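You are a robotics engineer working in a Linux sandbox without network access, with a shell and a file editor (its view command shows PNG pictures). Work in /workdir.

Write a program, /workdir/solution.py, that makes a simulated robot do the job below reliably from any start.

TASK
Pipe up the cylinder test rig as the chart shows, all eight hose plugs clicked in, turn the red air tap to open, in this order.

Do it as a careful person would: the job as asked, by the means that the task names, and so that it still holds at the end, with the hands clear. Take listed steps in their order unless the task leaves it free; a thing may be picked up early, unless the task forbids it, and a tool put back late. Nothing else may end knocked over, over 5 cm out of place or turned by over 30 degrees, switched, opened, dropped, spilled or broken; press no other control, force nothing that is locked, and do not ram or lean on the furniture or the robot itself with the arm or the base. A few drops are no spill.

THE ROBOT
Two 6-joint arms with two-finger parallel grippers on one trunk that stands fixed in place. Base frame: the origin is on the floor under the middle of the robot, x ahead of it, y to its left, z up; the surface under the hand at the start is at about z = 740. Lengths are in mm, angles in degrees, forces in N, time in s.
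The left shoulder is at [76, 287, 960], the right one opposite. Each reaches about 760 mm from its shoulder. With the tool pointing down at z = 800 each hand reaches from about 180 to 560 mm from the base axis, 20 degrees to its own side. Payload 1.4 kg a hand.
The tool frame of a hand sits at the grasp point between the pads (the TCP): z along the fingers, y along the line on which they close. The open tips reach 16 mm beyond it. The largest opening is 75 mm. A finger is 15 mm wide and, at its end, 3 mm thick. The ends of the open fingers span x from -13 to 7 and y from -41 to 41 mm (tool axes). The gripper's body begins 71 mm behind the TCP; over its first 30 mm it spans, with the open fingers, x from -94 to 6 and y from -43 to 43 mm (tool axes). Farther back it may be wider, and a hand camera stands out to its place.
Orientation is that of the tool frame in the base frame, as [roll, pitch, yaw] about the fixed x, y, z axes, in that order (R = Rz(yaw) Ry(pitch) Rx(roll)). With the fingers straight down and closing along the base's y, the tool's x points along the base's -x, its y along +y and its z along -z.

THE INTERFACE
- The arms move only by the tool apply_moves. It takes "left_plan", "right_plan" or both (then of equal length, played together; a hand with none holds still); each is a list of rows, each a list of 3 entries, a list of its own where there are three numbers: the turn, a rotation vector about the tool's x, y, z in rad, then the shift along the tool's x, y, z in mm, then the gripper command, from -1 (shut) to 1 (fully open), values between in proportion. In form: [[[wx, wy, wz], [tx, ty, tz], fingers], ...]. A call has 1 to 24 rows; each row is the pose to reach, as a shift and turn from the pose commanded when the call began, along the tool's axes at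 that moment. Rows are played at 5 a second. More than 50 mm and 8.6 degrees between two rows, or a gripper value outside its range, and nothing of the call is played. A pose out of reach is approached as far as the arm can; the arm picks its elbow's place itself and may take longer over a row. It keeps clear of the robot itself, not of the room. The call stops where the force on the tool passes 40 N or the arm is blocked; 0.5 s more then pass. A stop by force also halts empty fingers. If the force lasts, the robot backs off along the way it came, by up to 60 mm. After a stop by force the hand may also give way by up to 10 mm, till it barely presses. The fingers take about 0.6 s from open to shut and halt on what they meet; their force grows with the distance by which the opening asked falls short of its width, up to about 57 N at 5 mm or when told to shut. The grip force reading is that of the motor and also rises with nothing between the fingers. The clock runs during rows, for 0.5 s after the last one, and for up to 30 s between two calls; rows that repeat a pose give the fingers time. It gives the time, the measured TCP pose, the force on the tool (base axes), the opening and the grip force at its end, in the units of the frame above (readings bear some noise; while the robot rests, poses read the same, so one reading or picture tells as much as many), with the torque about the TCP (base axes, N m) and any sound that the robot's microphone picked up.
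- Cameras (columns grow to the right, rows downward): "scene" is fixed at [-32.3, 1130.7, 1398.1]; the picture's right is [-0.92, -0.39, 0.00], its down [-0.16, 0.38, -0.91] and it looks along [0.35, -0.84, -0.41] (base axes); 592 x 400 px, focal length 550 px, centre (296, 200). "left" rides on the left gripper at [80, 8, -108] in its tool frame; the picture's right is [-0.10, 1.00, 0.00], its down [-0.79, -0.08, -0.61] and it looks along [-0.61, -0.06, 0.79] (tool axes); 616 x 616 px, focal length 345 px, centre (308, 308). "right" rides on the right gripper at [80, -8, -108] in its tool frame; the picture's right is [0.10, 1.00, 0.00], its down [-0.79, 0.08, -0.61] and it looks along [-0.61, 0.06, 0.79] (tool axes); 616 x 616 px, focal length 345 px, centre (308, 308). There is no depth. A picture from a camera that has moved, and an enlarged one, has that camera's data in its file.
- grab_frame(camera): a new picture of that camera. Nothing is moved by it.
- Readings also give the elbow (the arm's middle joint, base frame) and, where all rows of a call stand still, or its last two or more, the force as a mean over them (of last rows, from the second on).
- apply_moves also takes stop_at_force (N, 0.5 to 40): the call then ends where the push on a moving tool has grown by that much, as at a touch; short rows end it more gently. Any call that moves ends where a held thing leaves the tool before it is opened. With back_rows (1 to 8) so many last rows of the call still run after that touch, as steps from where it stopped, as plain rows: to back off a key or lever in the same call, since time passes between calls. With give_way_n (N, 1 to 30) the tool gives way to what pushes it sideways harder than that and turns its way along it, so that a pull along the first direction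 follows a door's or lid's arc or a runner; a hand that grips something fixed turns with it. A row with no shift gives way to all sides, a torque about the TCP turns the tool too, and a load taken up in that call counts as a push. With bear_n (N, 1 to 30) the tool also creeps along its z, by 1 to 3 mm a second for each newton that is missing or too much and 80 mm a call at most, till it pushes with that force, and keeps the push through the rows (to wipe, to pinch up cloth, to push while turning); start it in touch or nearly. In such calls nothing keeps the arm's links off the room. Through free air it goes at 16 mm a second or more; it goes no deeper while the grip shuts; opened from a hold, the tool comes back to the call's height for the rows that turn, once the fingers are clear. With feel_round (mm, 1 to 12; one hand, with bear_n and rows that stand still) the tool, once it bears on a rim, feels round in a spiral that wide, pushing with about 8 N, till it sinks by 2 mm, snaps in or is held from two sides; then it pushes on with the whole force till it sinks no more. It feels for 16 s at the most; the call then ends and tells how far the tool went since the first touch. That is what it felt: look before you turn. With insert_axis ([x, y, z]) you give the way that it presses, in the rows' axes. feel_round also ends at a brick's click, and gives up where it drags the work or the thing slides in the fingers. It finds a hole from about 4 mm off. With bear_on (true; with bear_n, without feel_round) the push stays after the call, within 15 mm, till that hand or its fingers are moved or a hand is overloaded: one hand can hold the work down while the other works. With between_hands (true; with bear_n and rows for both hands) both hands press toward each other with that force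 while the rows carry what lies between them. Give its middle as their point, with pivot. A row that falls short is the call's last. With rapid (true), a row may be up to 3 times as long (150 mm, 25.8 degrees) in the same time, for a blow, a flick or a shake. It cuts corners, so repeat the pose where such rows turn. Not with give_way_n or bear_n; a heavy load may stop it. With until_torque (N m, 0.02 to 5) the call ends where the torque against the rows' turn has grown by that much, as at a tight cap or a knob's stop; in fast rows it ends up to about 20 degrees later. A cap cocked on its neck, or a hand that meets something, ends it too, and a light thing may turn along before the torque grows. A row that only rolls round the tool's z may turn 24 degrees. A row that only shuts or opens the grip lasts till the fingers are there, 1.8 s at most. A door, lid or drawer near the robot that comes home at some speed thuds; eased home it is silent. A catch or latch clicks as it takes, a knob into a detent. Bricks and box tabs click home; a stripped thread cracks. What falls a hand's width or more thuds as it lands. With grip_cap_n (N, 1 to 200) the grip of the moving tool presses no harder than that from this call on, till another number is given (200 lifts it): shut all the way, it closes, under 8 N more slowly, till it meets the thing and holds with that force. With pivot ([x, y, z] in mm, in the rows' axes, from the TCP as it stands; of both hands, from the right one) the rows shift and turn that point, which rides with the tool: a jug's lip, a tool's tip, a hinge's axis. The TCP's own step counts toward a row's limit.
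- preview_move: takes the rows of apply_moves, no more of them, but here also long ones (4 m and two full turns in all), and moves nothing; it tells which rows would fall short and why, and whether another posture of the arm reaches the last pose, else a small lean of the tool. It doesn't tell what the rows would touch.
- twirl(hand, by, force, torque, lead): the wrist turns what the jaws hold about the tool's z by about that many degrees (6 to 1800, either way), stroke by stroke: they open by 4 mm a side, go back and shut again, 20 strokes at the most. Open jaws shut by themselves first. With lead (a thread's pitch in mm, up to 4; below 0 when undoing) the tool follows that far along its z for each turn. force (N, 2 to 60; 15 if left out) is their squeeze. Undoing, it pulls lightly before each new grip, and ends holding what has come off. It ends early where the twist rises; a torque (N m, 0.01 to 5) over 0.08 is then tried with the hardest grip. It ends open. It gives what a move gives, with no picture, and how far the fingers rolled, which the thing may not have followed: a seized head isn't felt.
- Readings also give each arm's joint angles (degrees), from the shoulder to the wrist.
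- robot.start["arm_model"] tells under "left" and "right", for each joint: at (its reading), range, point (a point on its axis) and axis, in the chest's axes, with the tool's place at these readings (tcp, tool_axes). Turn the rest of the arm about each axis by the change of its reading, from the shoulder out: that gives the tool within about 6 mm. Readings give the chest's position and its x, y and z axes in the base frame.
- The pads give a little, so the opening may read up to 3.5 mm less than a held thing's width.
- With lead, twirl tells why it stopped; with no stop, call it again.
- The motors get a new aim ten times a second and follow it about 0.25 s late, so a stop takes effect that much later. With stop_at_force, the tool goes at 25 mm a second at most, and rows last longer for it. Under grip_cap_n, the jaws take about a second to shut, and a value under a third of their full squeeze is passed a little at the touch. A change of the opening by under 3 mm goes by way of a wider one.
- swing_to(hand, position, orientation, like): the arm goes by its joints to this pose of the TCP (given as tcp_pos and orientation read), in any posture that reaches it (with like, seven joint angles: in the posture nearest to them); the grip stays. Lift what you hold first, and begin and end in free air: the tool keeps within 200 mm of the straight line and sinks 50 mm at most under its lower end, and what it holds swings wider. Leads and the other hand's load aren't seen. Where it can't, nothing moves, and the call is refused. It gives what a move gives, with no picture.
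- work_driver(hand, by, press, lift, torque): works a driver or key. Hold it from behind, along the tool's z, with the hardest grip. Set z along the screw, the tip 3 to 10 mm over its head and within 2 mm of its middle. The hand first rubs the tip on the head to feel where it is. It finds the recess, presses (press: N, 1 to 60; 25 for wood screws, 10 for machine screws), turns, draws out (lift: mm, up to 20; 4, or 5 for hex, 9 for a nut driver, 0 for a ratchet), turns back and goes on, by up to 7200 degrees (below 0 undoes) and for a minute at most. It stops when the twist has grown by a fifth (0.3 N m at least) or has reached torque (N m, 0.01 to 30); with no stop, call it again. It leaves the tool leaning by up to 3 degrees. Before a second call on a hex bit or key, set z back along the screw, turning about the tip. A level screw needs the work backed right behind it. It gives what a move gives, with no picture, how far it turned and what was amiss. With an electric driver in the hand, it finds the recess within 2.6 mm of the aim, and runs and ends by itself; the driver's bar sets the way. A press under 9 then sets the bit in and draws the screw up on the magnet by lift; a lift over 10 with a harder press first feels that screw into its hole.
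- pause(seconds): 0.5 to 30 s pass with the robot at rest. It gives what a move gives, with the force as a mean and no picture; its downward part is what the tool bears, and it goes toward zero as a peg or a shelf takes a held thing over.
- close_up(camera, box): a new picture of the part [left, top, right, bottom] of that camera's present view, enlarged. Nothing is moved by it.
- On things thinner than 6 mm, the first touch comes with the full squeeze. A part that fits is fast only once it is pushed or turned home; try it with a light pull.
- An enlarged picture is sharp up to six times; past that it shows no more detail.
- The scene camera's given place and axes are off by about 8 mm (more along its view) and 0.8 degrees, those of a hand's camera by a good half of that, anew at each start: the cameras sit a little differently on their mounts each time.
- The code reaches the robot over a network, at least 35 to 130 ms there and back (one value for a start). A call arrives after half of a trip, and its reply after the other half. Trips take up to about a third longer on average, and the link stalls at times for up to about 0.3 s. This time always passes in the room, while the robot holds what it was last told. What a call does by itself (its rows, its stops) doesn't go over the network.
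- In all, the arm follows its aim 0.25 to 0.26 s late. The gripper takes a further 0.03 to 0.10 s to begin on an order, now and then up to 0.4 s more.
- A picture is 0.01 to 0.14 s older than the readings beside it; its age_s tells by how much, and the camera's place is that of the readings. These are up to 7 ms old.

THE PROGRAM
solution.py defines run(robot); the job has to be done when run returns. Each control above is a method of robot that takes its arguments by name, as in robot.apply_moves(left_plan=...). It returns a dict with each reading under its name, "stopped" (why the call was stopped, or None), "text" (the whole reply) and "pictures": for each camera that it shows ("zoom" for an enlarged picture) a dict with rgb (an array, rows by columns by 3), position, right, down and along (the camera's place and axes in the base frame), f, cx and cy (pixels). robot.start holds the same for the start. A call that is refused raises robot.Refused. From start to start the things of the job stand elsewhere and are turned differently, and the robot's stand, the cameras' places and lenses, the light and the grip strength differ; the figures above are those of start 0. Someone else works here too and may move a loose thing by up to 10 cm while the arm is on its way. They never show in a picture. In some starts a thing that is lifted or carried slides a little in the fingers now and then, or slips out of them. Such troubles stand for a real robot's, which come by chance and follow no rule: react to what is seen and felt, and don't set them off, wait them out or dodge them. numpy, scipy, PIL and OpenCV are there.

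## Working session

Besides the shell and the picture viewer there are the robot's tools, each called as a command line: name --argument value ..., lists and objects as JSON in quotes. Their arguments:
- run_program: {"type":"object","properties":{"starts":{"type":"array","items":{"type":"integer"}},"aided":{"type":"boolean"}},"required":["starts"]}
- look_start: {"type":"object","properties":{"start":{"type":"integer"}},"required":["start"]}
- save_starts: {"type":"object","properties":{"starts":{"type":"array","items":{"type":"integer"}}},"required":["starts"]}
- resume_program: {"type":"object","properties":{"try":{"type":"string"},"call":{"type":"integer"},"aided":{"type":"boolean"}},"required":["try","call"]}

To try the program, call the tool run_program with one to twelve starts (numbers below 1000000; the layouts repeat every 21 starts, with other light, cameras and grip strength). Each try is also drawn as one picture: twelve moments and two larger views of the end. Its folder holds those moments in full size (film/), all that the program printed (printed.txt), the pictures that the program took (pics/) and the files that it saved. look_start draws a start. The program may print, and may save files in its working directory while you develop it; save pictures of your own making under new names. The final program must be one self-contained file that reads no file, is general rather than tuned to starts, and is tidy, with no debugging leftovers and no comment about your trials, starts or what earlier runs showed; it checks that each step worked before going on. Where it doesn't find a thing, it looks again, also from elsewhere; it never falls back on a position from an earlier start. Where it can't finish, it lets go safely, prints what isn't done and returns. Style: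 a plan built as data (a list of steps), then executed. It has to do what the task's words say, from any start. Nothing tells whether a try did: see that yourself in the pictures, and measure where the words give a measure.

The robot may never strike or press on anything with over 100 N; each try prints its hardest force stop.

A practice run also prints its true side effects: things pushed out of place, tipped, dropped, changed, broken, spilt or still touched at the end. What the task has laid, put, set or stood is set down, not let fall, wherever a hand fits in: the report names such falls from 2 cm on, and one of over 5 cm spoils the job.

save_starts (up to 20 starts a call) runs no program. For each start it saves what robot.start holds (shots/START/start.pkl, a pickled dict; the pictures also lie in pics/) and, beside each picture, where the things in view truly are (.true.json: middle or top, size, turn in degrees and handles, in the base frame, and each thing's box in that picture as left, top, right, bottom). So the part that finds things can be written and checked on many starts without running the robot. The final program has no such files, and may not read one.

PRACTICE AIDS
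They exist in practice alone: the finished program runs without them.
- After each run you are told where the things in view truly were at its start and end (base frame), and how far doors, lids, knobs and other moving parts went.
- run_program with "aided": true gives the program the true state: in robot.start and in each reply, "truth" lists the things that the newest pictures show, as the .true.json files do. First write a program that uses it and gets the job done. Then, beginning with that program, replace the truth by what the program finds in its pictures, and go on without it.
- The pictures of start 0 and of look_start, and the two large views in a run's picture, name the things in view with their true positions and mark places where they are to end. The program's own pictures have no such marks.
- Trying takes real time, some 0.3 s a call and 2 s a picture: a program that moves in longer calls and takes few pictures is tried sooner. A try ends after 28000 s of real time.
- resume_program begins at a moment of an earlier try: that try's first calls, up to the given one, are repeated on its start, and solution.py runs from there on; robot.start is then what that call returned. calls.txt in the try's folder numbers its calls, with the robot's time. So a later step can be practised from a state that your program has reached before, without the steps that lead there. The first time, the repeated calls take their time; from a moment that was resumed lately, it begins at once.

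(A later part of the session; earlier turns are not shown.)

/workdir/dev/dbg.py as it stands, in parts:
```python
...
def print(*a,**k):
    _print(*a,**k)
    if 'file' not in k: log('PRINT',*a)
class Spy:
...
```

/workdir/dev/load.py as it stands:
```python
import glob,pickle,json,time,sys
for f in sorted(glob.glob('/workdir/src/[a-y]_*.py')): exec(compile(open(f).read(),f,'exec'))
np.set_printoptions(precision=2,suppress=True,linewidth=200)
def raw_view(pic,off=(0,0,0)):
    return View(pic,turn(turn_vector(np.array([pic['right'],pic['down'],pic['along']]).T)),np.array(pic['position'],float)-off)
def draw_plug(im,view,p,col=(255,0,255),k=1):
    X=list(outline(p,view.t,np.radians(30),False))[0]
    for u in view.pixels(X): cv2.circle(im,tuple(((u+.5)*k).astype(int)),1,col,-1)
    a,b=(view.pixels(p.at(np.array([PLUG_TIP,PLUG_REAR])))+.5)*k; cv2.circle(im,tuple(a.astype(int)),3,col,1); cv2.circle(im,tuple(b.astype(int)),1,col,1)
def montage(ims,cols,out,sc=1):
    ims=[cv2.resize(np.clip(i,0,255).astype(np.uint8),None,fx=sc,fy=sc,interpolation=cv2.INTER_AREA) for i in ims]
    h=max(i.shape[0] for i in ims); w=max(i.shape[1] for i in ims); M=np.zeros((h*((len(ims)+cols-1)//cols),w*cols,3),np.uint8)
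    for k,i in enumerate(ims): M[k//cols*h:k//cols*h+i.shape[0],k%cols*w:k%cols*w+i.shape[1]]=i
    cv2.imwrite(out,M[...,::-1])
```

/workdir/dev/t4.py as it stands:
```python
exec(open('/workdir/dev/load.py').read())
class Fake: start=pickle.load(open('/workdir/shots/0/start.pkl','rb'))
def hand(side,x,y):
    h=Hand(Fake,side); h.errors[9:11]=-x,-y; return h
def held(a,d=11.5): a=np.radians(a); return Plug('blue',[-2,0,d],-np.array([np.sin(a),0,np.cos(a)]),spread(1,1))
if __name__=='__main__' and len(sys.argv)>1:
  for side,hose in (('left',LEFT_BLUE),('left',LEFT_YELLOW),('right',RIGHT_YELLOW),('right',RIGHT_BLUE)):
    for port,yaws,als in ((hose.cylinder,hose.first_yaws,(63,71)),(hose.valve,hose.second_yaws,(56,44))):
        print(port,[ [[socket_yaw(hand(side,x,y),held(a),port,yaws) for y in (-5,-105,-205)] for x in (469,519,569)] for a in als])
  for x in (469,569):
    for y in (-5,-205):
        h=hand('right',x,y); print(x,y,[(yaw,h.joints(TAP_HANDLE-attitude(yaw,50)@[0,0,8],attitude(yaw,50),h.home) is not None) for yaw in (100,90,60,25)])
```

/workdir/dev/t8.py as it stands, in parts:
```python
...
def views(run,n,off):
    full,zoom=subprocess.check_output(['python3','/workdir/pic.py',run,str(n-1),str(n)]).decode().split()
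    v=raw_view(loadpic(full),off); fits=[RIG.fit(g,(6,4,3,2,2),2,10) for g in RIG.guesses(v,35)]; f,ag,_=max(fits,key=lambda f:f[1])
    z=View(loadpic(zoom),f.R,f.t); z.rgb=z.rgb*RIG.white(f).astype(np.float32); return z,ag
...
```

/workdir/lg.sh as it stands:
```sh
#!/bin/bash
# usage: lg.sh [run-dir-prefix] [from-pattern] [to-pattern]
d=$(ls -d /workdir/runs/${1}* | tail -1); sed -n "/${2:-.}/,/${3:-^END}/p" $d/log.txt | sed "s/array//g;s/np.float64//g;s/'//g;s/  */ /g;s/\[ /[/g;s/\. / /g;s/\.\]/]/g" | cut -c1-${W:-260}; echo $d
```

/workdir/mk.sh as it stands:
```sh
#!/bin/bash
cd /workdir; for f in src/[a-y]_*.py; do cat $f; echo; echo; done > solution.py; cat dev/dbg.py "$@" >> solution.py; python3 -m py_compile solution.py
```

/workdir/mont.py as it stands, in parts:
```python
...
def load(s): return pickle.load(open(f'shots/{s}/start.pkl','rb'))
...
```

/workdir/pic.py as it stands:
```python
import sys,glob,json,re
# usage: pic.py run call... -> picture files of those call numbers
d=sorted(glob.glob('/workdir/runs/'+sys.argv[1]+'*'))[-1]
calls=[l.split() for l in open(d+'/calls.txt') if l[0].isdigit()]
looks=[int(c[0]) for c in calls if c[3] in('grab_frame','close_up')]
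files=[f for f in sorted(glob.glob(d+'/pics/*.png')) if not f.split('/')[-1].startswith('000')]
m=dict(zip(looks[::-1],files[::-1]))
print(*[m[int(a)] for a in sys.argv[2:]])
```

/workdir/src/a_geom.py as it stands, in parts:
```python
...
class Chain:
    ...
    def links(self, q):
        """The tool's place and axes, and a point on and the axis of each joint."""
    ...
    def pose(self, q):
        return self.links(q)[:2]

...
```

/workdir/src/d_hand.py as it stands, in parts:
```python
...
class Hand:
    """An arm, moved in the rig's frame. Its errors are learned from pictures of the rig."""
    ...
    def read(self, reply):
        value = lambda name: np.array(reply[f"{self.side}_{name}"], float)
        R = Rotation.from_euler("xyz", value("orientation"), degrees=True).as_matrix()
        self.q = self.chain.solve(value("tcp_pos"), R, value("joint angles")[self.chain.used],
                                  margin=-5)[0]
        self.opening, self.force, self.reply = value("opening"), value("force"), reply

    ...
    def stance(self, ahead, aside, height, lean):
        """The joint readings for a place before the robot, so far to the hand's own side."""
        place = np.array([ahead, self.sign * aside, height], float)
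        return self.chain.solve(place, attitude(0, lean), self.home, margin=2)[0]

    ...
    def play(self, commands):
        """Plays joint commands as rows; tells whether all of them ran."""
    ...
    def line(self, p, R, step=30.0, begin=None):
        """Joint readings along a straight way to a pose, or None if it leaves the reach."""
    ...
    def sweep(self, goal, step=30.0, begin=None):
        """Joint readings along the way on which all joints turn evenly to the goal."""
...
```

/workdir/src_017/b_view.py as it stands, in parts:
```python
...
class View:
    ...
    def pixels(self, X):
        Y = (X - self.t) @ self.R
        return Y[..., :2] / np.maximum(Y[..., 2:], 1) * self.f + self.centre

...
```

```bash
cd /workdir && for r in 020_start2 018_start1 020_start13; do W=200 ./lg.sh $r | grep -E 'STEP|took| held |loose' | sed -E 's/F\[[^]]*\]//; s/agree [0-9]+//' | awk '/STEP/{p=($0~/into [1-4]/)} p' | cut -c1-170; done; cat > /tmp/t.py <<'EOF'
exec(open('/workdir/dev/t8.py').read().split("if __name__")[0])
ims=[]
for n in (116,119,122):
    z,ag=views('020_start4',n,(469,-105,0))
    im=z.rgb.clip(0,255).astype(np.uint8).copy()
    import itertools
    for b,col in (([-92,127,750,-58,153,784],(255,0,0)),([-92,217,750,-58,243,784],(255,0,0)),([-89,153,753,-61,217,781],(0,255,0))):
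        C=np.array(list(itertools.product(*zip(b[:3],b[3:]))),float); U=z.pixels(C)
        for i in range(8):
            for j in range(i):
                if (C[i]!=C[j]).sum()==1: cv2.line(im,tuple(U[i].round().astype(int)),tuple(U[j].round().astype(int)),col,1)
    ims.append(im)
montage(ims,3,'/tmp/m.png',.9)
EOF
python3 /tmp/t.py
```

```text
STEP blue hose into 2 left #44 t62
 loose #47  [[-114 201.8 772.1] az-162 t12 s0.70 d[-1 -0.2 -0.9] Ty29t12]
 loose #50  [[-114.6 202.2 773.1] az-161 t11 s0.67 d[-1.6 0.2 0.1] Ty29t12]
 loose #54  [[-113.2 204 772.3] az-165 t12 s0.85 d[-0.2 2 -0.7] Ty29t12]
 took #58 t82 [-117.6 216.5 810 ][-80 62 12]  op14.3 [-1.9 -0 13.2] a63.0 b0.0
 held #63 t90 [-13.2 176.1 851.8][5 63 0]  op14.3 [-1.9 -0 13.8] a62.6 b-0.0 | [-0.1 177.3 842.8] az-164 t1 s0.82 d[0.9 1.3 -0.2] Ty111t0
STEP yellow hose into 1 left #114 t159
 loose #117  [[-98.7 194.5 773.1] az137 t7 s0.73 d[-0.7 1.5 0.1] Ty118t7]
 loose #120  [[-99.5 192.8 772.9] az121 t6 s0.75 d[-1.5 -0.2 -0.1] Ty118t7]
 loose #123  [[-98.4 194 772.4] az137 t7 s0.75 d[-0.4 1 -0.6] Ty118t7]
 took #127 t177 [-109.7 197.7 809.9][-0 45 -4]  op12.9 [-2.5 -0 10.4] a40.2 b0.0
 loose #137  [[-105.4 179.5 773.7] az105 t12 s0.65 d[-0.4 1.5 0.7] Ty119t12, [105.2 169 815.2] az38 t20 s0.52 d[180.2 29 9.2] Ty120t0]
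 loose #140  [[-105.9 177.6 772.2] az103 t12 s0.79 d[-0.9 -0.4 -0.8] Ty119t12]
 took #146 t202 [-117 173.7 809.9][30 60 -11]  op12.9 [-2.4 0 11.5] a63.2 b0.0
 held #153 t213 [-3.7 235.8 852.6][-65 63 0]  op12.9 [-3.2 -0.1 13.5] a63.6 b-0.6 | [1.9 223.6 844.9] az-139 t1 s0.85 d[-1.1 -0.4 -0.1] Ty28t1
STEP yellow hose into 3 right #206 t296
 loose #209  [[-99.3 63.4 772.8] az-55 t8 s0.75 d[-0.3 -1.6 -0.2] Ty150t8]
 loose #212  [[-99 64 773.3] az-43 t7 s0.68 d[0 -1 0.3] Ty150t8]
 took #217 t315 [-108.6 52.5 815.1][45 63 7]  op12.9 [1.1 -0 14.8] a63.1 b-0.0
 held #225 t324 [-5.5 113.1 856.2][70 63 -0]  op12.9 [0 0.2 17.2] a63.0 b-0.7 | [-0.5 127.7 843.9] az-37 t1 s0.78 d[-0.5 1.7 1.9] Ty162t2
STEP blue hose into 4 right #274 t391
 loose #277  [[-99.1 -8.4 771.4] az-30 t9 s0.72 d[0.9 1.6 -1.6] Ty163t8]
 loose #280  [[-100 -9.1 771.7] az-19 t8 s0.74 d[0 0.9 -1.3] Ty163t8]
 loose #283  [[-100 -9.8 772.7] az-33 t8 s0.72 d[0 0.2 -0.3] Ty163t8]
 loose #287  [[-96.1 -6.9 769 ] az-15 t11 s0.68 d[3.9 3.1 -4 ] Ty163t8, [-28.5 24.8 778.8] az-170 t60 s0.53 d[71.5 34.8 5.8] Ty163t8]
 loose #290  [[-99.6 -8.2 771.5] az-18 t8 s0.72 d[0.4 1.8 -1.5] Ty163t8]
 loose #293  [[-100.1 -10.1 772.9] az-32 t8 s0.72 d[-0.1 -0.1 -0.1] Ty163t8]
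 took #297 t421 [-106.3 -22.3 809.5][60 63 9]  op12.9 [-3.2 0 12.1] a62.8 b-0.0
 held #305 t430 [1.8 64.2 853.4][90 63 -0]  op12.9 [-3.6 0.3 13.5] a62.0 b-0.3 | [1.4 77.9 846 ] az-89 t1 s0.79 d[-0.6 0.9 1 ] Ty-177t0
STEP blue hose into 2 left #44 t60
 loose #47  [[-112.2 202.7 769.7] az-116 t11 s0.58 d[0.8 -1.3 -3.3] Ty27t11]
 loose #50  [[-112.9 205.1 770.7] az-148 t5 s0.57 d[0.1 1.1 -2.3] Ty27t11]
 loose #53  [[-113 205.7 772.2] az-164 t10 s0.76 d[0 1.7 -0.8] Ty27t11]
 loose #57  [[-112.3 206 769.3] az-102 t18 s0.60 d[0.7 2 -3.7] Ty27t11]
 loose #60  [[-112.6 204.5 770.4] az-139 t4 s0.57 d[0.4 0.5 -2.6] Ty27t11]
 loose #63  [[-113.6 205.7 772.5] az-166 t11 s0.87 d[-0.6 1.7 -0.5] Ty27t11]
 loose #72  [[-112.4 203 769.7] az-115 t11 s0.59 d[0.6 -1 -3.3] Ty27t11]
 loose #75  [[-112.8 204.4 770.8] az-150 t5 s0.61 d[0.2 0.4 -2.2] Ty27t11]
 loose #78  [[-113.3 204.9 772.2] az-165 t11 s0.83 d[-0.3 0.9 -0.8] Ty27t11]
 loose #90  [[-110.9 204.5 769 ] az-118 t15 s0.60 d[2.1 -0.5 -4 ] Ty26t12]
 loose #93  [[-113.1 204.8 770.8] az-161 t7 s0.55 d[-0.1 -0.2 -2.2] Ty26t12]
 loose #96  [[-113.2 206.4 772.4] az-168 t12 s0.90 d[-0.2 1.4 -0.6] Ty26t12]
 took #103 t134 [-121.7 210.5 807.4][-51 66 10]  op12.9 [-1.9 -0 12.7] a59.6 b0.0
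 held #108 t141 [-12.7 176.1 851.7][5 59 -0]  op12.9 [-2.7 -0.1 14.9] a58.9 b-0.0 | [1.6 177.2 842 ] az-174 t1 s0.79 d[0.6 1.2 -0 ] Ty96t1
STEP yellow hose into 1 left #163 t214
 loose #166  []
 loose #169  []
 loose #172  []
 loose #175  []
 loose #178  []
 loose #181  [[-88.4 122.2 782.7] az-166 t17 s0.54 d[-13.4 -17.8 -23.3] Ty120t1]
PRINT yellow hose into 1: no loose yellow plug is to be seen
 loose #185  [[-50.8 109.5 774.8] az-63 t13 s0.74 d[-3.8 3.5 2.8] Ty122t14]
 loose #188  [[-50 105.2 771.4] az-29 t20 s0.60 d[-3 -0.8 -0.6] Ty122t14]
 loose #191  [[-47.8 107.1 772.9] az-62 t14 s0.73 d[-0.8 1.1 0.9] Ty122t14]
 took #199 t264 [-58.9 103.1 807.5][15 60 14]  op14.2 [-1.9 0 10.9] a62.9 b0.0
 held #206 t274 [-3.7 235 852.9][-65 63 0]  op14.2 [-2.3 -0.2 12.4] a62.8 b-0.2 | [1.3 224 844.9] az-168 t1 s0.85 d[-0.7 -2 0.9] Ty40t0
STEP yellow hose into 3 right #263 t365
 loose #266  [[-100.5 62.3 773 ] az-102 t14 s0.64 d[-0.5 -1.7 0 ] Ty147t8]
 loose #269  [[-100.6 62.2 773.4] az-55 t9 s0.69 d[-0.6 -1.8 0.4] Ty147t8]
 loose #272  []
 loose #278  [[-105.4 61.9 775.3] az-69 t8 s0.72 d[-5.4 -2.1 2.3] Ty147t8]
 loose #281  [[-100.5 62.3 773.2] az-54 t8 s0.69 d[-0.5 -1.7 0.2] Ty147t8]
 loose #284  []
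 loose #290  [[-103.1 60.5 774.3] az-115 t21 s0.58 d[-3.1 -3.5 1.3] Ty147t8]
 loose #293  [[-100.8 61.3 771.5] az-71 t15 s0.51 d[-0.8 -2.7 -1.5] Ty147t8]
 loose #296  []
 loose #302  [[-100.6 65.5 771.1] az12 t22 s0.66 d[-0.6 1.5 -1.9] Ty147t8]
 loose #305  [[-100.3 64.2 772.3] az-47 t7 s0.63 d[-0.3 0.2 -0.7] Ty147t8]
 loose #308  []
 loose #314  [[-103.1 62.1 773.6] az-114 t20 s0.58 d[-3.1 -1.9 0.6] Ty147t8]
 loose #317  [[-100.2 63.1 770.7] az-67 t13 s0.52 d[-0.2 -0.9 -2.3] Ty147t8]
 loose #320  []
 loose #326  [[-104.8 61.5 774.4] az-121 t16 s0.62 d[-4.8 -2.5 1.4] Ty147t8]
 loose #329  [[-100.5 63.5 770.9] az-66 t12 s0.52 d[-0.5 -0.5 -2.1] Ty147t8]
 loose #332  []
STEP blue hose into 2 left #347 t482
STEP yellow hose into 1 left #349 t482
STEP yellow hose into 3 right #352 t483
 loose #355  [[-107 57.7 773.8] az15 t15 s0.57 d[-7 -6.3 0.8] Ty147t8]
 loose #358  []
 loose #359  [[-100.1 62.2 773.3] az-56 t9 s0.63 d[-0.1 -1.8 0.3] Ty147t8]
 loose #362  [[-101.2 63.3 774.2] az-56 t8 s0.61 d[-1.2 -0.7 1.2] Ty147t8]
 loose #365  [[-97.4 62.9 772.8] az-50 t6 s0.50 d[2.6 -1.1 -0.2] Ty147t8]
 took #370 t507 [-109.9 54.8 808.1][30 58 6]  op14.9 [-2.7 -0 12.8] a59.8 b0.0
 held #378 t516 [-5.6 113.1 852.2][70 60 0]  op14.9 [-2 -0.3 10.6] a60.4 b0.1 | [-1.9 122.5 844.1] az49 t1 s0.83 d[-0.9 1.5 1.1] Ty-175t1
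STEP blue hose into 4 right #432 t586
 loose #435  [[-105.1 -9.5 772.7] az-104 t19 s0.57 d[-2.1 -0.5 -0.3] Ty162t11]
 loose #438  [[-103.7 -10.8 771 ] az-64 t16 s0.50 d[-0.7 -1.8 -2 ] Ty162t11]
 loose #441  [[-104 -7.8 772.4] az-35 t11 s0.80 d[-1 1.2 -0.6] Ty162t11]
 took #446 t606 [-114.2 -18.8 807.2][45 48 11]  op14.9 [-3.2 -0 11.3] a49.7 b0.0
 loose #456  [[-35.1 17.9 785.5] az-125 t63 s0.60 d[67.9 54.9 22.5] Ty158t9, [-108.8 -40.9 764.8] az-99 t5 s0.58 d[-5.8 -3.9 1.8] Ty158t9]
 loose #459  []
 loose #460  [[-102.6 -39.2 761 ] az-15 t9 s0.54 d[0.4 -2.2 -2 ] Ty158t9]
 loose #463  [[-103.1 -39.1 762.6] az10 t8 s0.85 d[-0.1 -2.1 -0.4] Ty158t9]
 took #469 t637 [-111.1 -47.7 798.1][45 55 5]  op14.9 [-2.9 0 11.1] a62.8 b0.0
 held #477 t647 [0.1 66.3 853.1][90 63 -0]  op14.9 [-3.6 -0 11.6] a62.9 b0.2 | [0.2 78.3 846.6] az-146 t1 s0.83 d[-0.8 0.3 1.6] Ty-157t0
STEP blue hose into 2 left #46 t69
 loose #49  [[-110.1 204.2 772.6] az-164 t13 s0.68 d[-1.1 0.2 -0.4] Ty27t13]
 loose #52  [[-110.8 204.4 772.6] az-162 t13 s0.65 d[-1.8 0.4 -0.4] Ty27t13]
 loose #55  [[-109.1 205.7 772.8] az-167 t13 s0.87 d[-0.1 1.7 -0.2] Ty27t13]
 took #59 t88 [-117.3 215.6 816 ][-65 66 13]  op12.6 [3.8 0 15.4] a63.1 b0.0
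 held #64 t96 [-11.6 173.1 859.4][5 63 0]  op12.6 [3.3 -0.1 16.2] a63.2 b-0.2 | [1.3 174.3 844.6] az-55 t0 s0.91 d[1.3 1.3 0.6] Ty95t1
STEP yellow hose into 1 left #112 t165
 loose #115  [[-98.6 194.9 772.9] az127 t8 s0.67 d[-0.6 1.9 -0.1] Ty116t7]
 loose #118  [[-99.3 193.1 772.4] az113 t7 s0.75 d[-1.3 0.1 -0.6] Ty116t7]
 loose #121  [[-97.8 195.1 772.3] az120 t7 s0.72 d[0.2 2.1 -0.7] Ty116t7]
 took #127 t186 [-110 196.7 812.8][-0 64 -6]  op14.8 [0.2 -0 13.7] a60.0 b0.0
 held #134 t195 [-6.4 236.9 855.4][-65 60 0]  op14.8 [-0.1 -0.3 12.6] a60.2 b0.1 | [-1.9 226.9 844.7] az63 t0 s0.86 d[-0.9 -0.1 -0.3] Ty52t1
STEP yellow hose into 3 right #196 t293
 loose #199  [[-101.7 64.8 773.9] az-50 t7 s0.76 d[-1.7 -1.2 0.9] Ty149t7]
 loose #202  [[-99.6 64.4 773 ] az-43 t8 s0.70 d[0.4 -1.6 -0 ] Ty149t7]
 took #208 t311 [-109.4 54.7 811.8][45 63 8]  op14.0 [0.2 -0 14.2] a62.9 b0.0
 held #216 t320 [-6.3 113.5 854.7][70 62 0]  op12.6 [0.1 0.1 17.1] a63.4 b-0.4 | [-1.4 127.8 842.2] az37 t1 s0.79 d[-0.4 1.8 1.2] Ty161t2
STEP blue hose into 2 left #282 t419
STEP yellow hose into 1 left #282 t419
STEP yellow hose into 3 right #283 t421
STEP blue hose into 4 right #323 t474
 loose #326  [[-103.8 -7.5 773 ] az-34 t9 s0.75 d[-0.8 1.5 0 ] Ty163t9]
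 loose #329  [[-103.2 -8.9 772.5] az-24 t9 s0.74 d[-0.2 0.1 -0.5] Ty163t9]
 loose #332  [[-103.5 -9.6 773.6] az-32 t9 s0.80 d[-0.5 -0.6 0.6] Ty163t9]
 took #340 t496 [-105.7 -20.3 811.9][60 64 9]  op12.9 [-2.6 -0 12.8] a63.1 b-0.0
 held #348 t505 [-1.7 64 852.2][90 64 0]  op12.9 [-3.6 -0.1 15.6] a62.1 b0.6 | [-1.5 79.6 844 ] az-94 t2 s0.88 d[-0.5 0.6 1 ] Ty175t1
```

View /tmp/m.png

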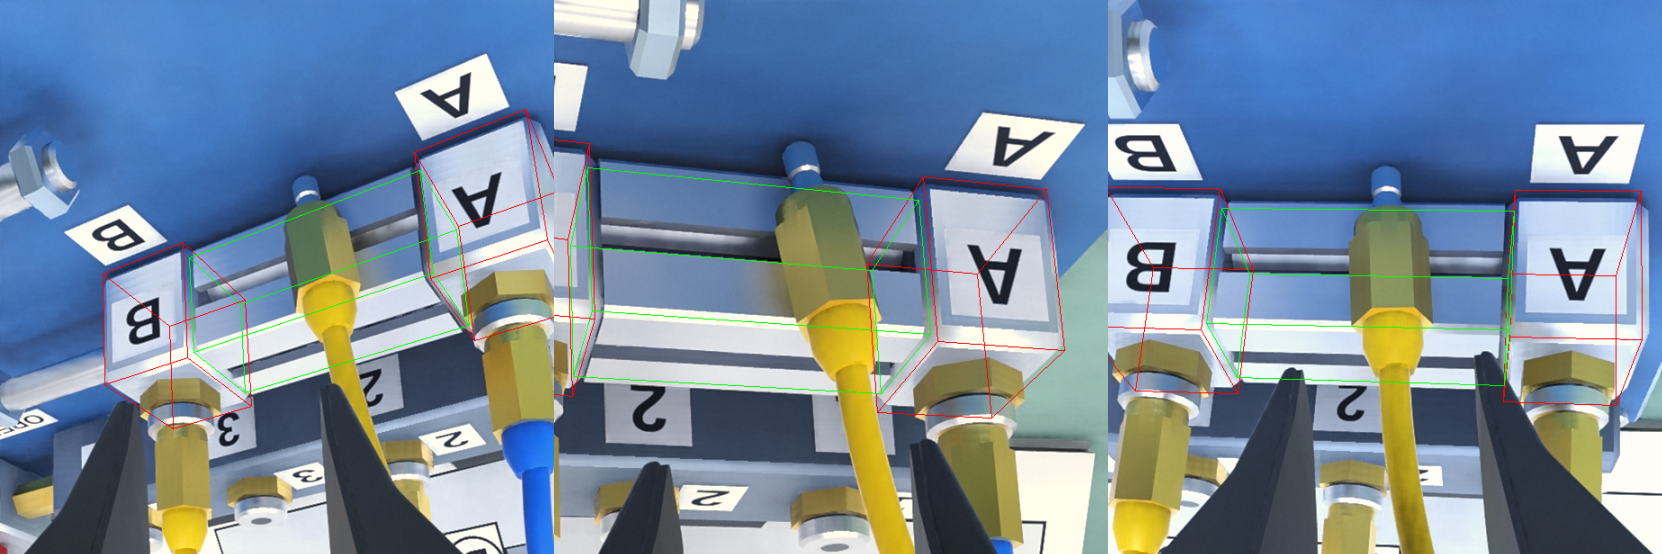

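```bash
cd /workdir && cat > /tmp/t.py <<'EOF'
exec(open('/workdir/dev/t4.py').read())
h=hand('left',0,0); print(h.chain.low,h.chain.high)
for r in ('020_start2','020_start13','020_start4'):
    S=pickle.load(open(f'/workdir/runs/{r}/set.pkl','rb')); last=-9
    for side,n,q0,g,q,t0,t,c0,c in S:
        if n-last>8: print(r[-3:],side[0],n,q.round(),(c-q).round(1))
        last=n
EOF
python3 /tmp/t.py
```

```text
[-148.  -88.    2.  -88.    2. -118.] [173. 118. 175.  88. 178. 118.]
rt2 l 20 [ 17.  42. 109.  57.  82.  21.] [ 0.1 -0.5 -0.1  0.1 -0.2  0.2]
rt2 l 33 [ 20.  22. 142. -35.  53. -23.] [ 0.2  0.5  0.4 -1.3 -0.   0.1]
rt2 l 65 [ 47.  36. 113. -16. 136.  31.] [-0.2  0.6 -0.1 -0.6  0.1  0.3]
rt2 l 99 [ 61.  50.  79.  54. 156.  91.] [ 0.  -0.8  0.4 -0.1  0.6  0.2]
rt2 l 142 [ 64.  39. 109.  28. 152.  96.] [-0.3  0.6 -0.6 -0.1  0.3 -0.3]
rt2 r 227 [ 21.  31. 122. -27.  48. -27.] [-0.  -0.  -0.5  0.3  0.3  0.4]
rt2 r 250 [-13.  69.  58.  78.  84.  12.] [ 0.2 -0.7 -0.4  0.2 -0.  -0.1]
rt2 r 262 [  4.   3. 161. -25.  35. -44.] [ 0.1 -0.9  0.3 -0.5 -0.3  0.1]
rt2 r 307 [ 11.  38. 102.  18.  30. -66.] [ 0.  -0.4  0.3 -0.6  0.   0.1]
rt2 r 335 [  3.  40.  94.  44.  40. -88.] [-0.4  0.4  0.6 -0.2 -0.5 -0.3]
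rt2 r 347 [  3.  39.  96.  40.  40. -85.] [ 0.1 -0.5  1.2 -0.9 -0.3  0.6]
t13 l 20 [16. 66. 54. 78. 88.  2.] [ 0.   0.4  0.3 -0.3  0.1  0. ]
t13 l 98 [ 56.  52.  76.  45. 153.  83.] [-0.   0.3 -0.7  0.2  1.7  0.4]
t13 l 123 [ 49.  36. 136. -48. 130.  31.] [-0.1 -0.7 -0.6 -0.7  0.7 -0.5]
t13 l 136 [ 15.  35. 111. -16.  48. -31.] [ 0.5 -0.   0.6 -1.   0.2  0.5]
t13 r 170 [ 5. 52. 86. 63. 82. 18.] [ 0.2  0.1  0.  -0.2 -0.2  0.2]
t13 r 185 [ 29.  15. 155. -54.  65. -14.] [ 0.2 -1.  -0.5 -0.7 -0.4 -0.1]
t13 r 204 [ 20.  27. 154. -64.  65.  -6.] [ 0.4 -1.  -0.3  0.4  0.3  0.5]
t13 r 239 [-9. 70. 50. 81. 90.  1.] [-0.   0.2  0.5  4.3 -0.3  0.1]
t13 r 293 [-8. 69. 53. 81. 90.  2.] [ 0.5  4.3 -7.7  0.2  0.   0.5]
t13 r 307 [  4.  12. 152. -27.  35. -45.] [  0.2   7.4  -1.8 -10.    0.3  -0.7]
t13 r 333 [ -2.  26. 146. -35.  36. -36.] [ 0.1  6.9 -3.5 -6.6  0.7 -0.1]
t13 r 350 [ 11.  45.  88.  24.  31. -68.] [-0.1  3.2 -2.7 -3.3  1.4 -0.5]
t13 r 377 [  3.  49.  78.  49.  41. -90.] [ 0.   2.6 -2.4 -3.2  0.3  0. ]
rt4 l 21 [ -1.  44. 110.  49.  81.  18.] [ 0.2  0.4 -0.2 -0.  -0.2  0.3]
rt4 l 65 [ 43.  28. 129. -31. 131.  28.] [-0.3  0.4  0.3 -0.8 -0.3 -0.2]
rt4 l 98 [ 59.  39. 100.  37. 153.  89.] [-0.  -1.3 -0.1  0.1  0.8 -0.4]
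rt4 l 124 [ 39.  19. 132.  -3. 105.  37.] [-0.3  1.9 -0.3 -0.7 -1.  -0.4]
rt4 l 167 [ 39.  20. 136. -12. 101.  40.] [-0.1  1.2 -0.2 -0.3 -0.8 -0.4]
rt4 l 197 [ 40.  20. 132.  -5. 105.  38.] [-0.1  1.1  0.  -0.7 -0.6 -0. ]
```

```bash
cd /workdir && W=330 ./lg.sh 020_start13 'STEP yellow hose into 3' 'STEP blue hose into 4' | grep -v -E 'heldfit' | sed -n '10,50p'; sed -n '228,250p' runs/020_start13/calls.txt | cut -c1-200
```

```text
 press 3 True [0.6 -0.8 3.8] (-0,-0,-5.0|6) (-1,-0,-8.7|6) (-1,-1,-11.0|10) (-2,-1,-13.5|14) (-3,-1,-18.8|14) (-0,1,-12.1|1) (0,1,-9.8|-5) (-1,1,-12.2|2)
 released #229 t337 [-27.8 52.1 849.6][70 64 -1] F[4 1 -4] op26.9
STEP blue hose into C right #229 t337
 travel #230 t342 [-223.7 -156.4 1003.2][-1 -9 2] F[-0 1 -2] op26.9 cpu0.2
 travel #233 t347 [-218.8 -155.8 995.7][-0 18 1] F[4 1 2] op74.5 cpu0.2
 survey [[-106.3 -198.2 748 ] az-10 t88 s0.81 d[-3.3 -2.2 -0 ] Ty80t90, [-111.2 -250.4 747 ] az-10 t87 s0.77 d[0.8 -1.4 -1 ] Ty80t90]
 travel #236 t353 [-76.4 -203.8 796.1][-10 -23 0] F[-4 1 0] op26.6 cpu0.2
 loose #238 agree 0 [[-101.9 -198.5 750.8] az-10 t90 s0.89 d[1.1 -2.5 2.8] Ty80t90]
 settle [6.3 -1.6 -3.7] [5.3 -0.6 -4.8] [1.1 -0.4 -5.8] [5.8 -0.4 -3.3] [0.6 -0.1 0 ]
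 took #248 t366 [-98.5 -199.1 792.8][-11 -27 -0] F[0 -1 -1] op12.9 [-5.1 0 12.6] a62.3 b0.0
 # 250 apply_moves STOP: stopped in row 2 (right hand): the held thing left the tool; the commanded pose is now the measured one {}
PRINT blue hose into C: stopped in row 2 (right hand): the held thing left the tool; the commanded pose is now the measured one
 released #252 t370 [-87.9 -200.2 815.8][-10 -24 0] F[1 -0 -0] op26.9
 travel #253 t374 [-219.4 -90.7 1004.5][-1 -10 0] F[2 -1 1] op26.9 cpu0.2
 travel #256 t380 [-217.7 -91.3 993.4][-0 19 -0] F[4 0 3] op74.5 cpu0.2
 survey [[-115.8 -249 748 ] az-8 t88 s0.80 d[-3.8 0 0 ] Ty81t90, [-99 -192.3 747.5] az-11 t87 s0.74 d[1 -0.3 -0.5] Ty79t90]
 travel #259 t388 [-64.6 -198.3 794.1][-10 -21 0] F[-12 2 0] op26.6 cpu0.3
 loose #261 agree 0 [[-99.7 -191.7 750.3] az-11 t90 s0.89 d[0.3 0.3 2.3] Ty79t90]
 # 263 apply_moves {right hand out of reach, approached as far as the arm can: row 1 (row 1: joint 4 at its end (1 is at the shoulder); short by 5.0 mm and 2.0 degrees)}
 # 263 TEXT time_s: 390.2
left_tcp_pos: [288.2, 381.5, 1021.9]
left_orientation: [178.5, 1.6, -179.2]
left_force: [0.0, 0.6, 0.4]
left_wrist_torque: [-0.02, -0.01, 0.01]
left_opening: 26.9
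left_finger_force: 0.0
left_joint angles: [-16.2, 1.5, 0.0, 93.3, 83.2, 91.0, -15.4]
left_elbow: [86.1, 307.1, 1224.3]
right_tcp_pos: [434.3, -351.0, 762.3]
right_orientation: [-179.4, -22.7, 169.5]
right_force: [6.1, -0.4,
PRINT blue hose into C: the right hand fell short
 released #264 t391 [-80.9 -195.2 770 ][-12 -26 0] F[3 -1 -3] op26.6
 # 265 apply_moves {right hand out of reach, approached as far as the arm can: row 1 (row 1: joint 4 at its end (1 is at the shoulder); short by 12.0 mm and 0.0 degrees)}
 # 265 TEXT time_s: 392.3
left_tcp_pos: [288.2, 381.4, 1021.9]
left_orientation: [178.6, 1.6, -179.2]
left_force: [-0.7, 0.9, -0.1]
left_wrist_torque: [-0.03, 0.0, 0.0]
left_opening: 26.9
left_finger_force: 0.0
228 335.7 s apply_moves
229 336.9 s apply_moves
230 341.8 s apply_moves
231 343.4 s apply_moves
232 343.5 s grab_frame
233 346.9 s apply_moves
234 347.1 s grab_frame
235 349.8 s apply_moves
236 353.2 s apply_moves
237 353.4 s grab_frame
238 353.5 s close_up
239 355.0 s apply_moves
240 356.0 s apply_moves
241 357.0 s apply_moves
242 358.1 s apply_moves
243 359.1 s apply_moves
244 360.8 s apply_moves
245 361.8 s apply_moves
246 362.8 s apply_moves
247 364.3 s apply_moves
248 365.7 s apply_moves
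249 366.9 s apply_moves
250 368.0 s apply_moves
```

```bash
cd /workdir && cat > /tmp/t.py <<'EOF'
exec(open('/workdir/dev/t4.py').read())
S=pickle.load(open('/workdir/shots/13/start.pkl','rb')); print(S['right_joint angles'],S['left_joint angles'])
sn=pickle.load(open('/workdir/runs/020_start13/snap.pkl','rb'))
st=sn[229][0]['right']; print(st['errors'][:6])
for r in ('020_start13',):
    S=pickle.load(open(f'/workdir/runs/{r}/set.pkl','rb'))
    for side,n,q0,g,q,t0,t,c0,c in S:
        if 236<n<300: print(n,'goal',g.round(1),'q',q.round(1),'cmd',c.round(1))
import glob
for r in sorted(glob.glob('/workdir/runs/0[12]*/set.pkl')):
    S=pickle.load(open(r,'rb'))
    for side,n,q0,g,q,t0,t,c0,c in S:
        if q[3]>77: print(r[14:25],side,n,q.round(1),(c-q).round(1))
h=hand('right',0,0); print(h.chain.links(np.array([-9,70,50,81,90,1.]))[0],h.chain.links(np.array([-9,70,50,81,90,1.]))[2])
EOF
python3 /tmp/t.py; ls runs/020_start13/film
```

```text
[27.1, 9.5, 0.0, 82.6, 86.5, 89.5, 26.9] [0.3, 4.7, 0.0, 88.0, 87.0, 90.4, -0.2]
[-0.05  0.14  0.28  3.93 -1.16  0.57]
239 goal [-8.7 70.2 50.  82.8 90.6  0.8] q [-8.7 70.4 50.  81.3 90.5  0.8] cmd [-8.7 70.6 50.4 85.6 90.2  0.9]
240 goal [-8.7 70.2 50.  82.8 90.6  0.8] q [-8.8 70.5 50.5 81.6 90.5  0.9] cmd [-8.7 70.  50.6 86.9 90.3  0.9]
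241 goal [-8.7 70.2 50.  82.8 90.6  0.8] q [-8.7 70.3 49.8 81.5 90.5  1. ] cmd [-8.6 69.  49.8 87.9 90.4  0.7]
242 goal [-8.7 70.2 50.  82.8 90.6  0.8] q [-8.7 69.5 51.2 81.8 90.6  0.7] cmd [-8.7 69.  50.2 89.  90.5  0.4]
244 goal [-8.7 69.3 56.8 77.1 90.6  0.8] q [-8.7 69.6 56.1 80.2 90.5  0.7] cmd [-8.6 68.3 56.9 79.9 90.4  0.9]
245 goal [-8.7 69.3 56.8 77.1 90.6  0.8] q [-8.7 69.3 56.6 78.  90.6  0.9] cmd [-8.6 68.  57.4 77.4 90.4  1. ]
293 goal [-8.4 68.7 52.4 80.6 90.   2.1] q [-8.5 68.9 52.5 80.7 89.8  2.2] cmd [-8.  73.1 44.8 80.9 89.8  2.7]
295 goal [-8.4 68.  58.6 75.1 89.9  2.2] q [-8.3 68.4 58.5 75.3 90.1  2.3] cmd [-7.9 70.9 51.7 74.5 90.   2.5]
296 goal [-8.4 68.  58.6 75.1 89.9  2.2] q [-8.5 68.2 58.4 75.2 89.9  2.1] cmd [-8.1 70.7 51.7 74.3 89.8  2.4]
018_start1/ left 136 [ -2.5  65.6  59.9  79.8 102.7 -36.7] [-0.1 -0.6  0.9 -1.1 -1.4  0.3]
018_start3/ left 43 [ 3.4 59.7 73.1 77.1 90.7 -5.3] [ 0.  -0.1 -0.4  0.3  0.1 -0.4]
018_start5/ right 275 [-14.1  68.5  50.   78.4  91.3 -12.5] [ 0.4  1.9 -3.2  1.8 -0.4  0.4]
020_start13 left 20 [15.6 66.4 53.7 77.8 88.4  2.4] [ 0.   0.4  0.3 -0.3  0.1  0. ]
020_start13 right 239 [-8.7 70.4 50.  81.3 90.5  0.8] [-0.   0.2  0.5  4.3 -0.3  0.1]
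020_start13 right 240 [-8.8 70.5 50.5 81.6 90.5  0.9] [ 0.1 -0.6  0.1  5.3 -0.2 -0.1]
020_start13 right 241 [-8.7 70.3 49.8 81.5 90.5  1. ] [ 0.1 -1.3  0.1  6.4 -0.1 -0.3]
020_start13 right 242 [-8.7 69.5 51.2 81.8 90.6  0.7] [ 0.  -0.5 -1.   7.2 -0.1 -0.3]
020_start13 right 244 [-8.7 69.6 56.1 80.2 90.5  0.7] [ 0.1 -1.3  0.8 -0.3 -0.1  0.1]
020_start13 right 245 [-8.7 69.3 56.6 78.  90.6  0.9] [ 0.1 -1.3  0.8 -0.6 -0.1  0.1]
020_start13 right 293 [-8.5 68.9 52.5 80.7 89.8  2.2] [ 0.5  4.3 -7.7  0.2  0.   0.5]
020_start2/ right 250 [-13.2  68.9  58.1  77.9  84.5  12.1] [ 0.2 -0.7 -0.4  0.2 -0.  -0.1]
[ 438.4  -359.12  771.24] [[  60.   -300.    919.2 ]
 [  79.74 -303.09  960.1 ]
 [ 324.79 -341.89 1050.41]
 [ 563.97 -379.73  979.77]
 [ 574.21 -381.4   896.59]
 [ 525.29 -373.7   877.71]]
00_0s.png
01_26s.png
02_59s.png
03_88s.png
04_113s.png
05_142s.png
06_200s.png
07_252s.png
08_311s.png
09_388s.png
10_535s.png
11_597s.png
```

View /workdir/runs/020_start13/film/09_388s.png

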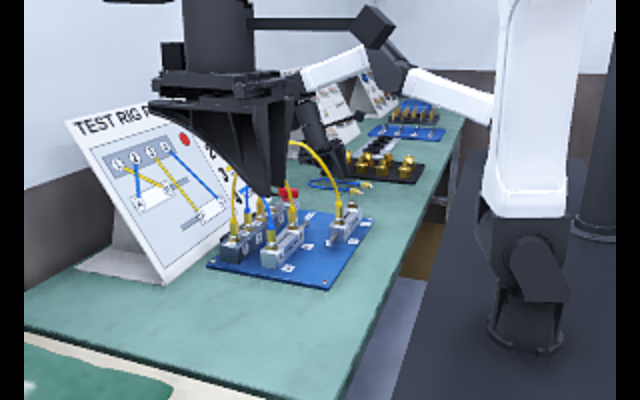

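```bash
cd /workdir && python3 - <<'EOF'
import pickle
for s in range(20):
    S=pickle.load(open(f'/workdir/shots/{s}/start.pkl','rb')); print(s,S['left_joint angles'],S['left_orientation'],S['left_force'],S['right_joint angles'],S['right_orientation'],S['right_force'])
print(S['arm_model']['right']['range'])
EOF
```

```text
0 [39.1, 7.2, 0.0, 85.3, 87.2, 89.5, 39.0] [-179.5, -0.1, 179.8] [0.0, -0.2, -0.1] [41.2, 11.7, 0.0, 80.2, 87.5, 90.3, 41.1] [179.9, 0.6, -179.9] [0.5, -0.7, -0.5]
1 [25.4, 6.8, 0.0, 85.9, 87.2, 89.7, 25.2] [-179.7, -0.1, 179.8] [0.8, 0.4, 0.5] [-0.3, 26.7, 0.0, 93.4, 59.9, 90.3, -0.2] [-179.7, 0.0, -180.0] [-0.6, -1.0, 0.2]
2 [-0.2, 5.2, 0.0, 87.5, 88.0, 89.7, -0.3] [-179.7, -0.7, -180.0] [0.0, 0.0, 0.9] [26.0, 8.0, 0.0, 83.7, 87.3, 90.2, 25.8] [179.8, 1.0, -179.8] [-0.5, -0.2, -0.4]
3 [39.8, 8.9, 0.0, 83.5, 87.5, 90.3, 39.6] [179.8, 0.3, 179.8] [-1.0, 0.7, -0.1] [39.0, 7.0, 0.0, 85.5, 87.2, 90.2, 38.9] [180.0, 0.3, -179.9] [-0.9, -0.9, -0.1]
4 [39.8, 8.8, 0.0, 83.5, 87.4, 90.2, 39.7] [-180.0, 0.4, 179.9] [0.0, -0.8, 0.0] [38.6, 6.2, 0.0, 86.7, 87.1, 89.6, 38.4] [179.7, -0.2, -179.8] [-0.4, -0.4, -0.6]
5 [0.3, 4.8, 0.0, 88.5, 86.8, 90.3, -0.3] [179.7, -0.1, 179.5] [0.4, 0.4, 0.5] [22.1, 1.3, 0.0, 91.7, 86.7, 89.5, 22.1] [179.4, 0.1, -180.0] [0.0, 0.1, 0.6]
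6 [38.9, 6.9, 0.0, 85.8, 87.3, 89.6, 38.8] [-179.7, -0.2, 179.9] [-0.3, 1.0, 0.2] [38.9, 6.6, 0.0, 85.9, 86.5, 90.0, 38.7] [179.5, 0.7, -179.8] [0.1, -0.2, 0.1]
7 [0.5, 5.0, 0.0, 88.2, 87.6, 89.7, -0.3] [-179.7, -0.8, 179.3] [0.0, -0.7, 0.3] [11.0, 7.2, 0.0, 85.5, 87.2, 89.7, 11.0] [179.6, 0.1, -180.0] [-0.2, -0.3, 0.9]
8 [-0.2, 4.7, 0.0, 88.3, 86.8, 90.3, -0.3] [179.7, 0.2, 179.9] [0.1, -0.3, -0.5] [27.9, 11.0, 0.0, 81.1, 87.6, 90.3, 27.7] [-179.9, 0.4, -179.7] [-0.1, 0.7, 0.0]
9 [27.3, 10.1, 0.0, 82.3, 88.2, 89.6, 26.9] [-179.9, -0.6, 179.6] [-0.8, 0.4, -1.6] [39.0, 6.9, 0.0, 85.8, 87.2, 90.3, 38.7] [-179.9, 0.3, -179.7] [0.3, 0.6, -0.6]
10 [0.1, 4.8, 0.0, 87.8, 87.3, 89.7, -0.3] [-179.7, 0.1, 179.5] [-0.4, 0.1, -0.4] [11.3, 7.7, 0.0, 84.8, 87.3, 89.5, 11.4] [179.4, 0.1, 179.9] [0.1, -0.4, -0.3]
11 [-25.4, 6.6, 0.0, 87.0, 86.0, 90.6, -25.0] [179.3, 0.1, -179.7] [0.4, -0.3, -0.7] [24.2, 4.6, 0.0, 88.3, 86.9, 90.3, 24.0] [-179.8, 0.3, -179.8] [0.4, 0.0, 0.8]
12 [11.9, 8.4, 0.0, 84.1, 87.5, 90.1, 11.8] [180.0, 0.1, 179.9] [-1.5, 0.0, 0.6] [-0.3, 26.7, 0.0, 93.4, 59.9, 90.3, -0.3] [-179.7, -0.1, 180.0] [0.0, 0.0, 0.2]
13 [0.3, 4.7, 0.0, 88.0, 87.0, 90.4, -0.2] [179.6, 0.2, 179.4] [-0.3, -0.2, -1.2] [27.1, 9.5, 0.0, 82.6, 86.5, 89.5, 26.9] [179.0, 1.0, -179.8] [0.9, 0.1, 0.8]
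14 [38.5, 6.3, 0.0, 86.4, 87.1, 90.3, 38.6] [179.9, 0.3, -179.9] [0.1, 0.4, -0.5] [41.0, 11.4, 0.0, 80.8, 87.8, 90.4, 40.8] [-179.7, 0.3, -179.8] [-0.5, -0.2, 0.2]
15 [38.9, 6.9, 0.0, 85.9, 87.1, 89.5, 38.7] [-179.5, -0.2, 179.8] [-0.5, -0.1, -0.6] [-0.3, 26.7, 0.0, 93.3, 59.7, 90.4, -0.3] [-179.6, 0.2, 180.0] [0.5, 0.3, 0.2]
16 [39.1, 7.3, 0.0, 85.3, 87.2, 90.4, 38.9] [179.8, 0.4, 179.8] [-0.1, 0.1, -0.4] [27.6, 10.4, 0.0, 81.8, 87.6, 89.7, 27.4] [179.6, 0.1, -179.8] [0.5, -0.4, 0.2]
17 [11.7, 8.3, 0.0, 84.4, 87.9, 89.7, 11.7] [-179.8, -0.7, -180.0] [-0.8, -0.4, -0.3] [0.0, 26.8, 0.0, 93.3, 59.8, 90.3, -0.3] [-179.6, 0.1, -179.8] [-0.5, 0.1, -0.1]
18 [40.2, 9.8, 0.0, 82.5, 87.5, 89.5, 40.0] [-179.4, -0.1, 179.8] [-0.8, 0.8, 0.6] [39.5, 8.3, 0.0, 84.2, 87.3, 89.6, 39.4] [179.5, -0.1, -179.9] [-0.4, -0.2, 0.1]
19 [40.1, 9.4, 0.0, 82.8, 87.5, 89.4, 40.0] [-179.3, -0.1, 179.9] [-0.6, -0.3, 0.4] [39.8, 8.9, 0.0, 83.4, 87.6, 90.2, 39.6] [-179.9, 0.3, -179.8] [0.1, -1.5, -0.1]
[[-148.0, 173.0], [-88.0, 118.0], [0.0, 0.0], [2.0, 175.0], [-88.0, 88.0], [2.0, 178.0], [-118.0, 118.0]]
```

```bash
cd /workdir && cat > dev/e_j4.py <<'EOF'
def run(robot):
    robot=Spy(robot); hs_={s:Hand(robot,s) for s in('left','right')}
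    for s,h in hs_.items():
        for base in ([-10*h.sign*-1,10,88],[9*h.sign,55,60]):
          for j5,j6 in ((90,0),(90,-25),(90,25)):
            q=np.array([-base[0] if False else 0,base[1],base[2],76,j5,j6],float)
            h.play(h.sweep(q,30,h.command)+[q]); q[3]=86.5; h.play(h.sweep(q,30,h.command)+[q])
            print(s,q,(h.q-q).round(1),h.force.round(),h.pose()[0].round())
        q=h.stance(280,380,1020,0); h.play(h.sweep(q,30,h.command))
EOF
./mk.sh dev/e_j4.py; python3 - <<'EOF'
exec(open('/workdir/dev/t4.py').read())
h=hand('right',0,0)
for q in ([0,10,88,86,90,0],[0,55,60,86,90,0],[0,55,60,76,90,0],[0,40,55,86,90,0]): print(h.pose(np.array(q,float))[0])
EOF
```

```text
[ 316.08 -299.98 1008.71]
[ 416.39 -299.97  853.76]
[ 454.53 -299.97  834.83]
[ 450.75 -299.97  961.21]
```

```bash
cd /workdir && sed -i 's/\[9\*h.sign,55,60\]/[0,45,52]/' dev/e_j4.py && ./mk.sh dev/e_j4.py
```

```text
(no output)
```

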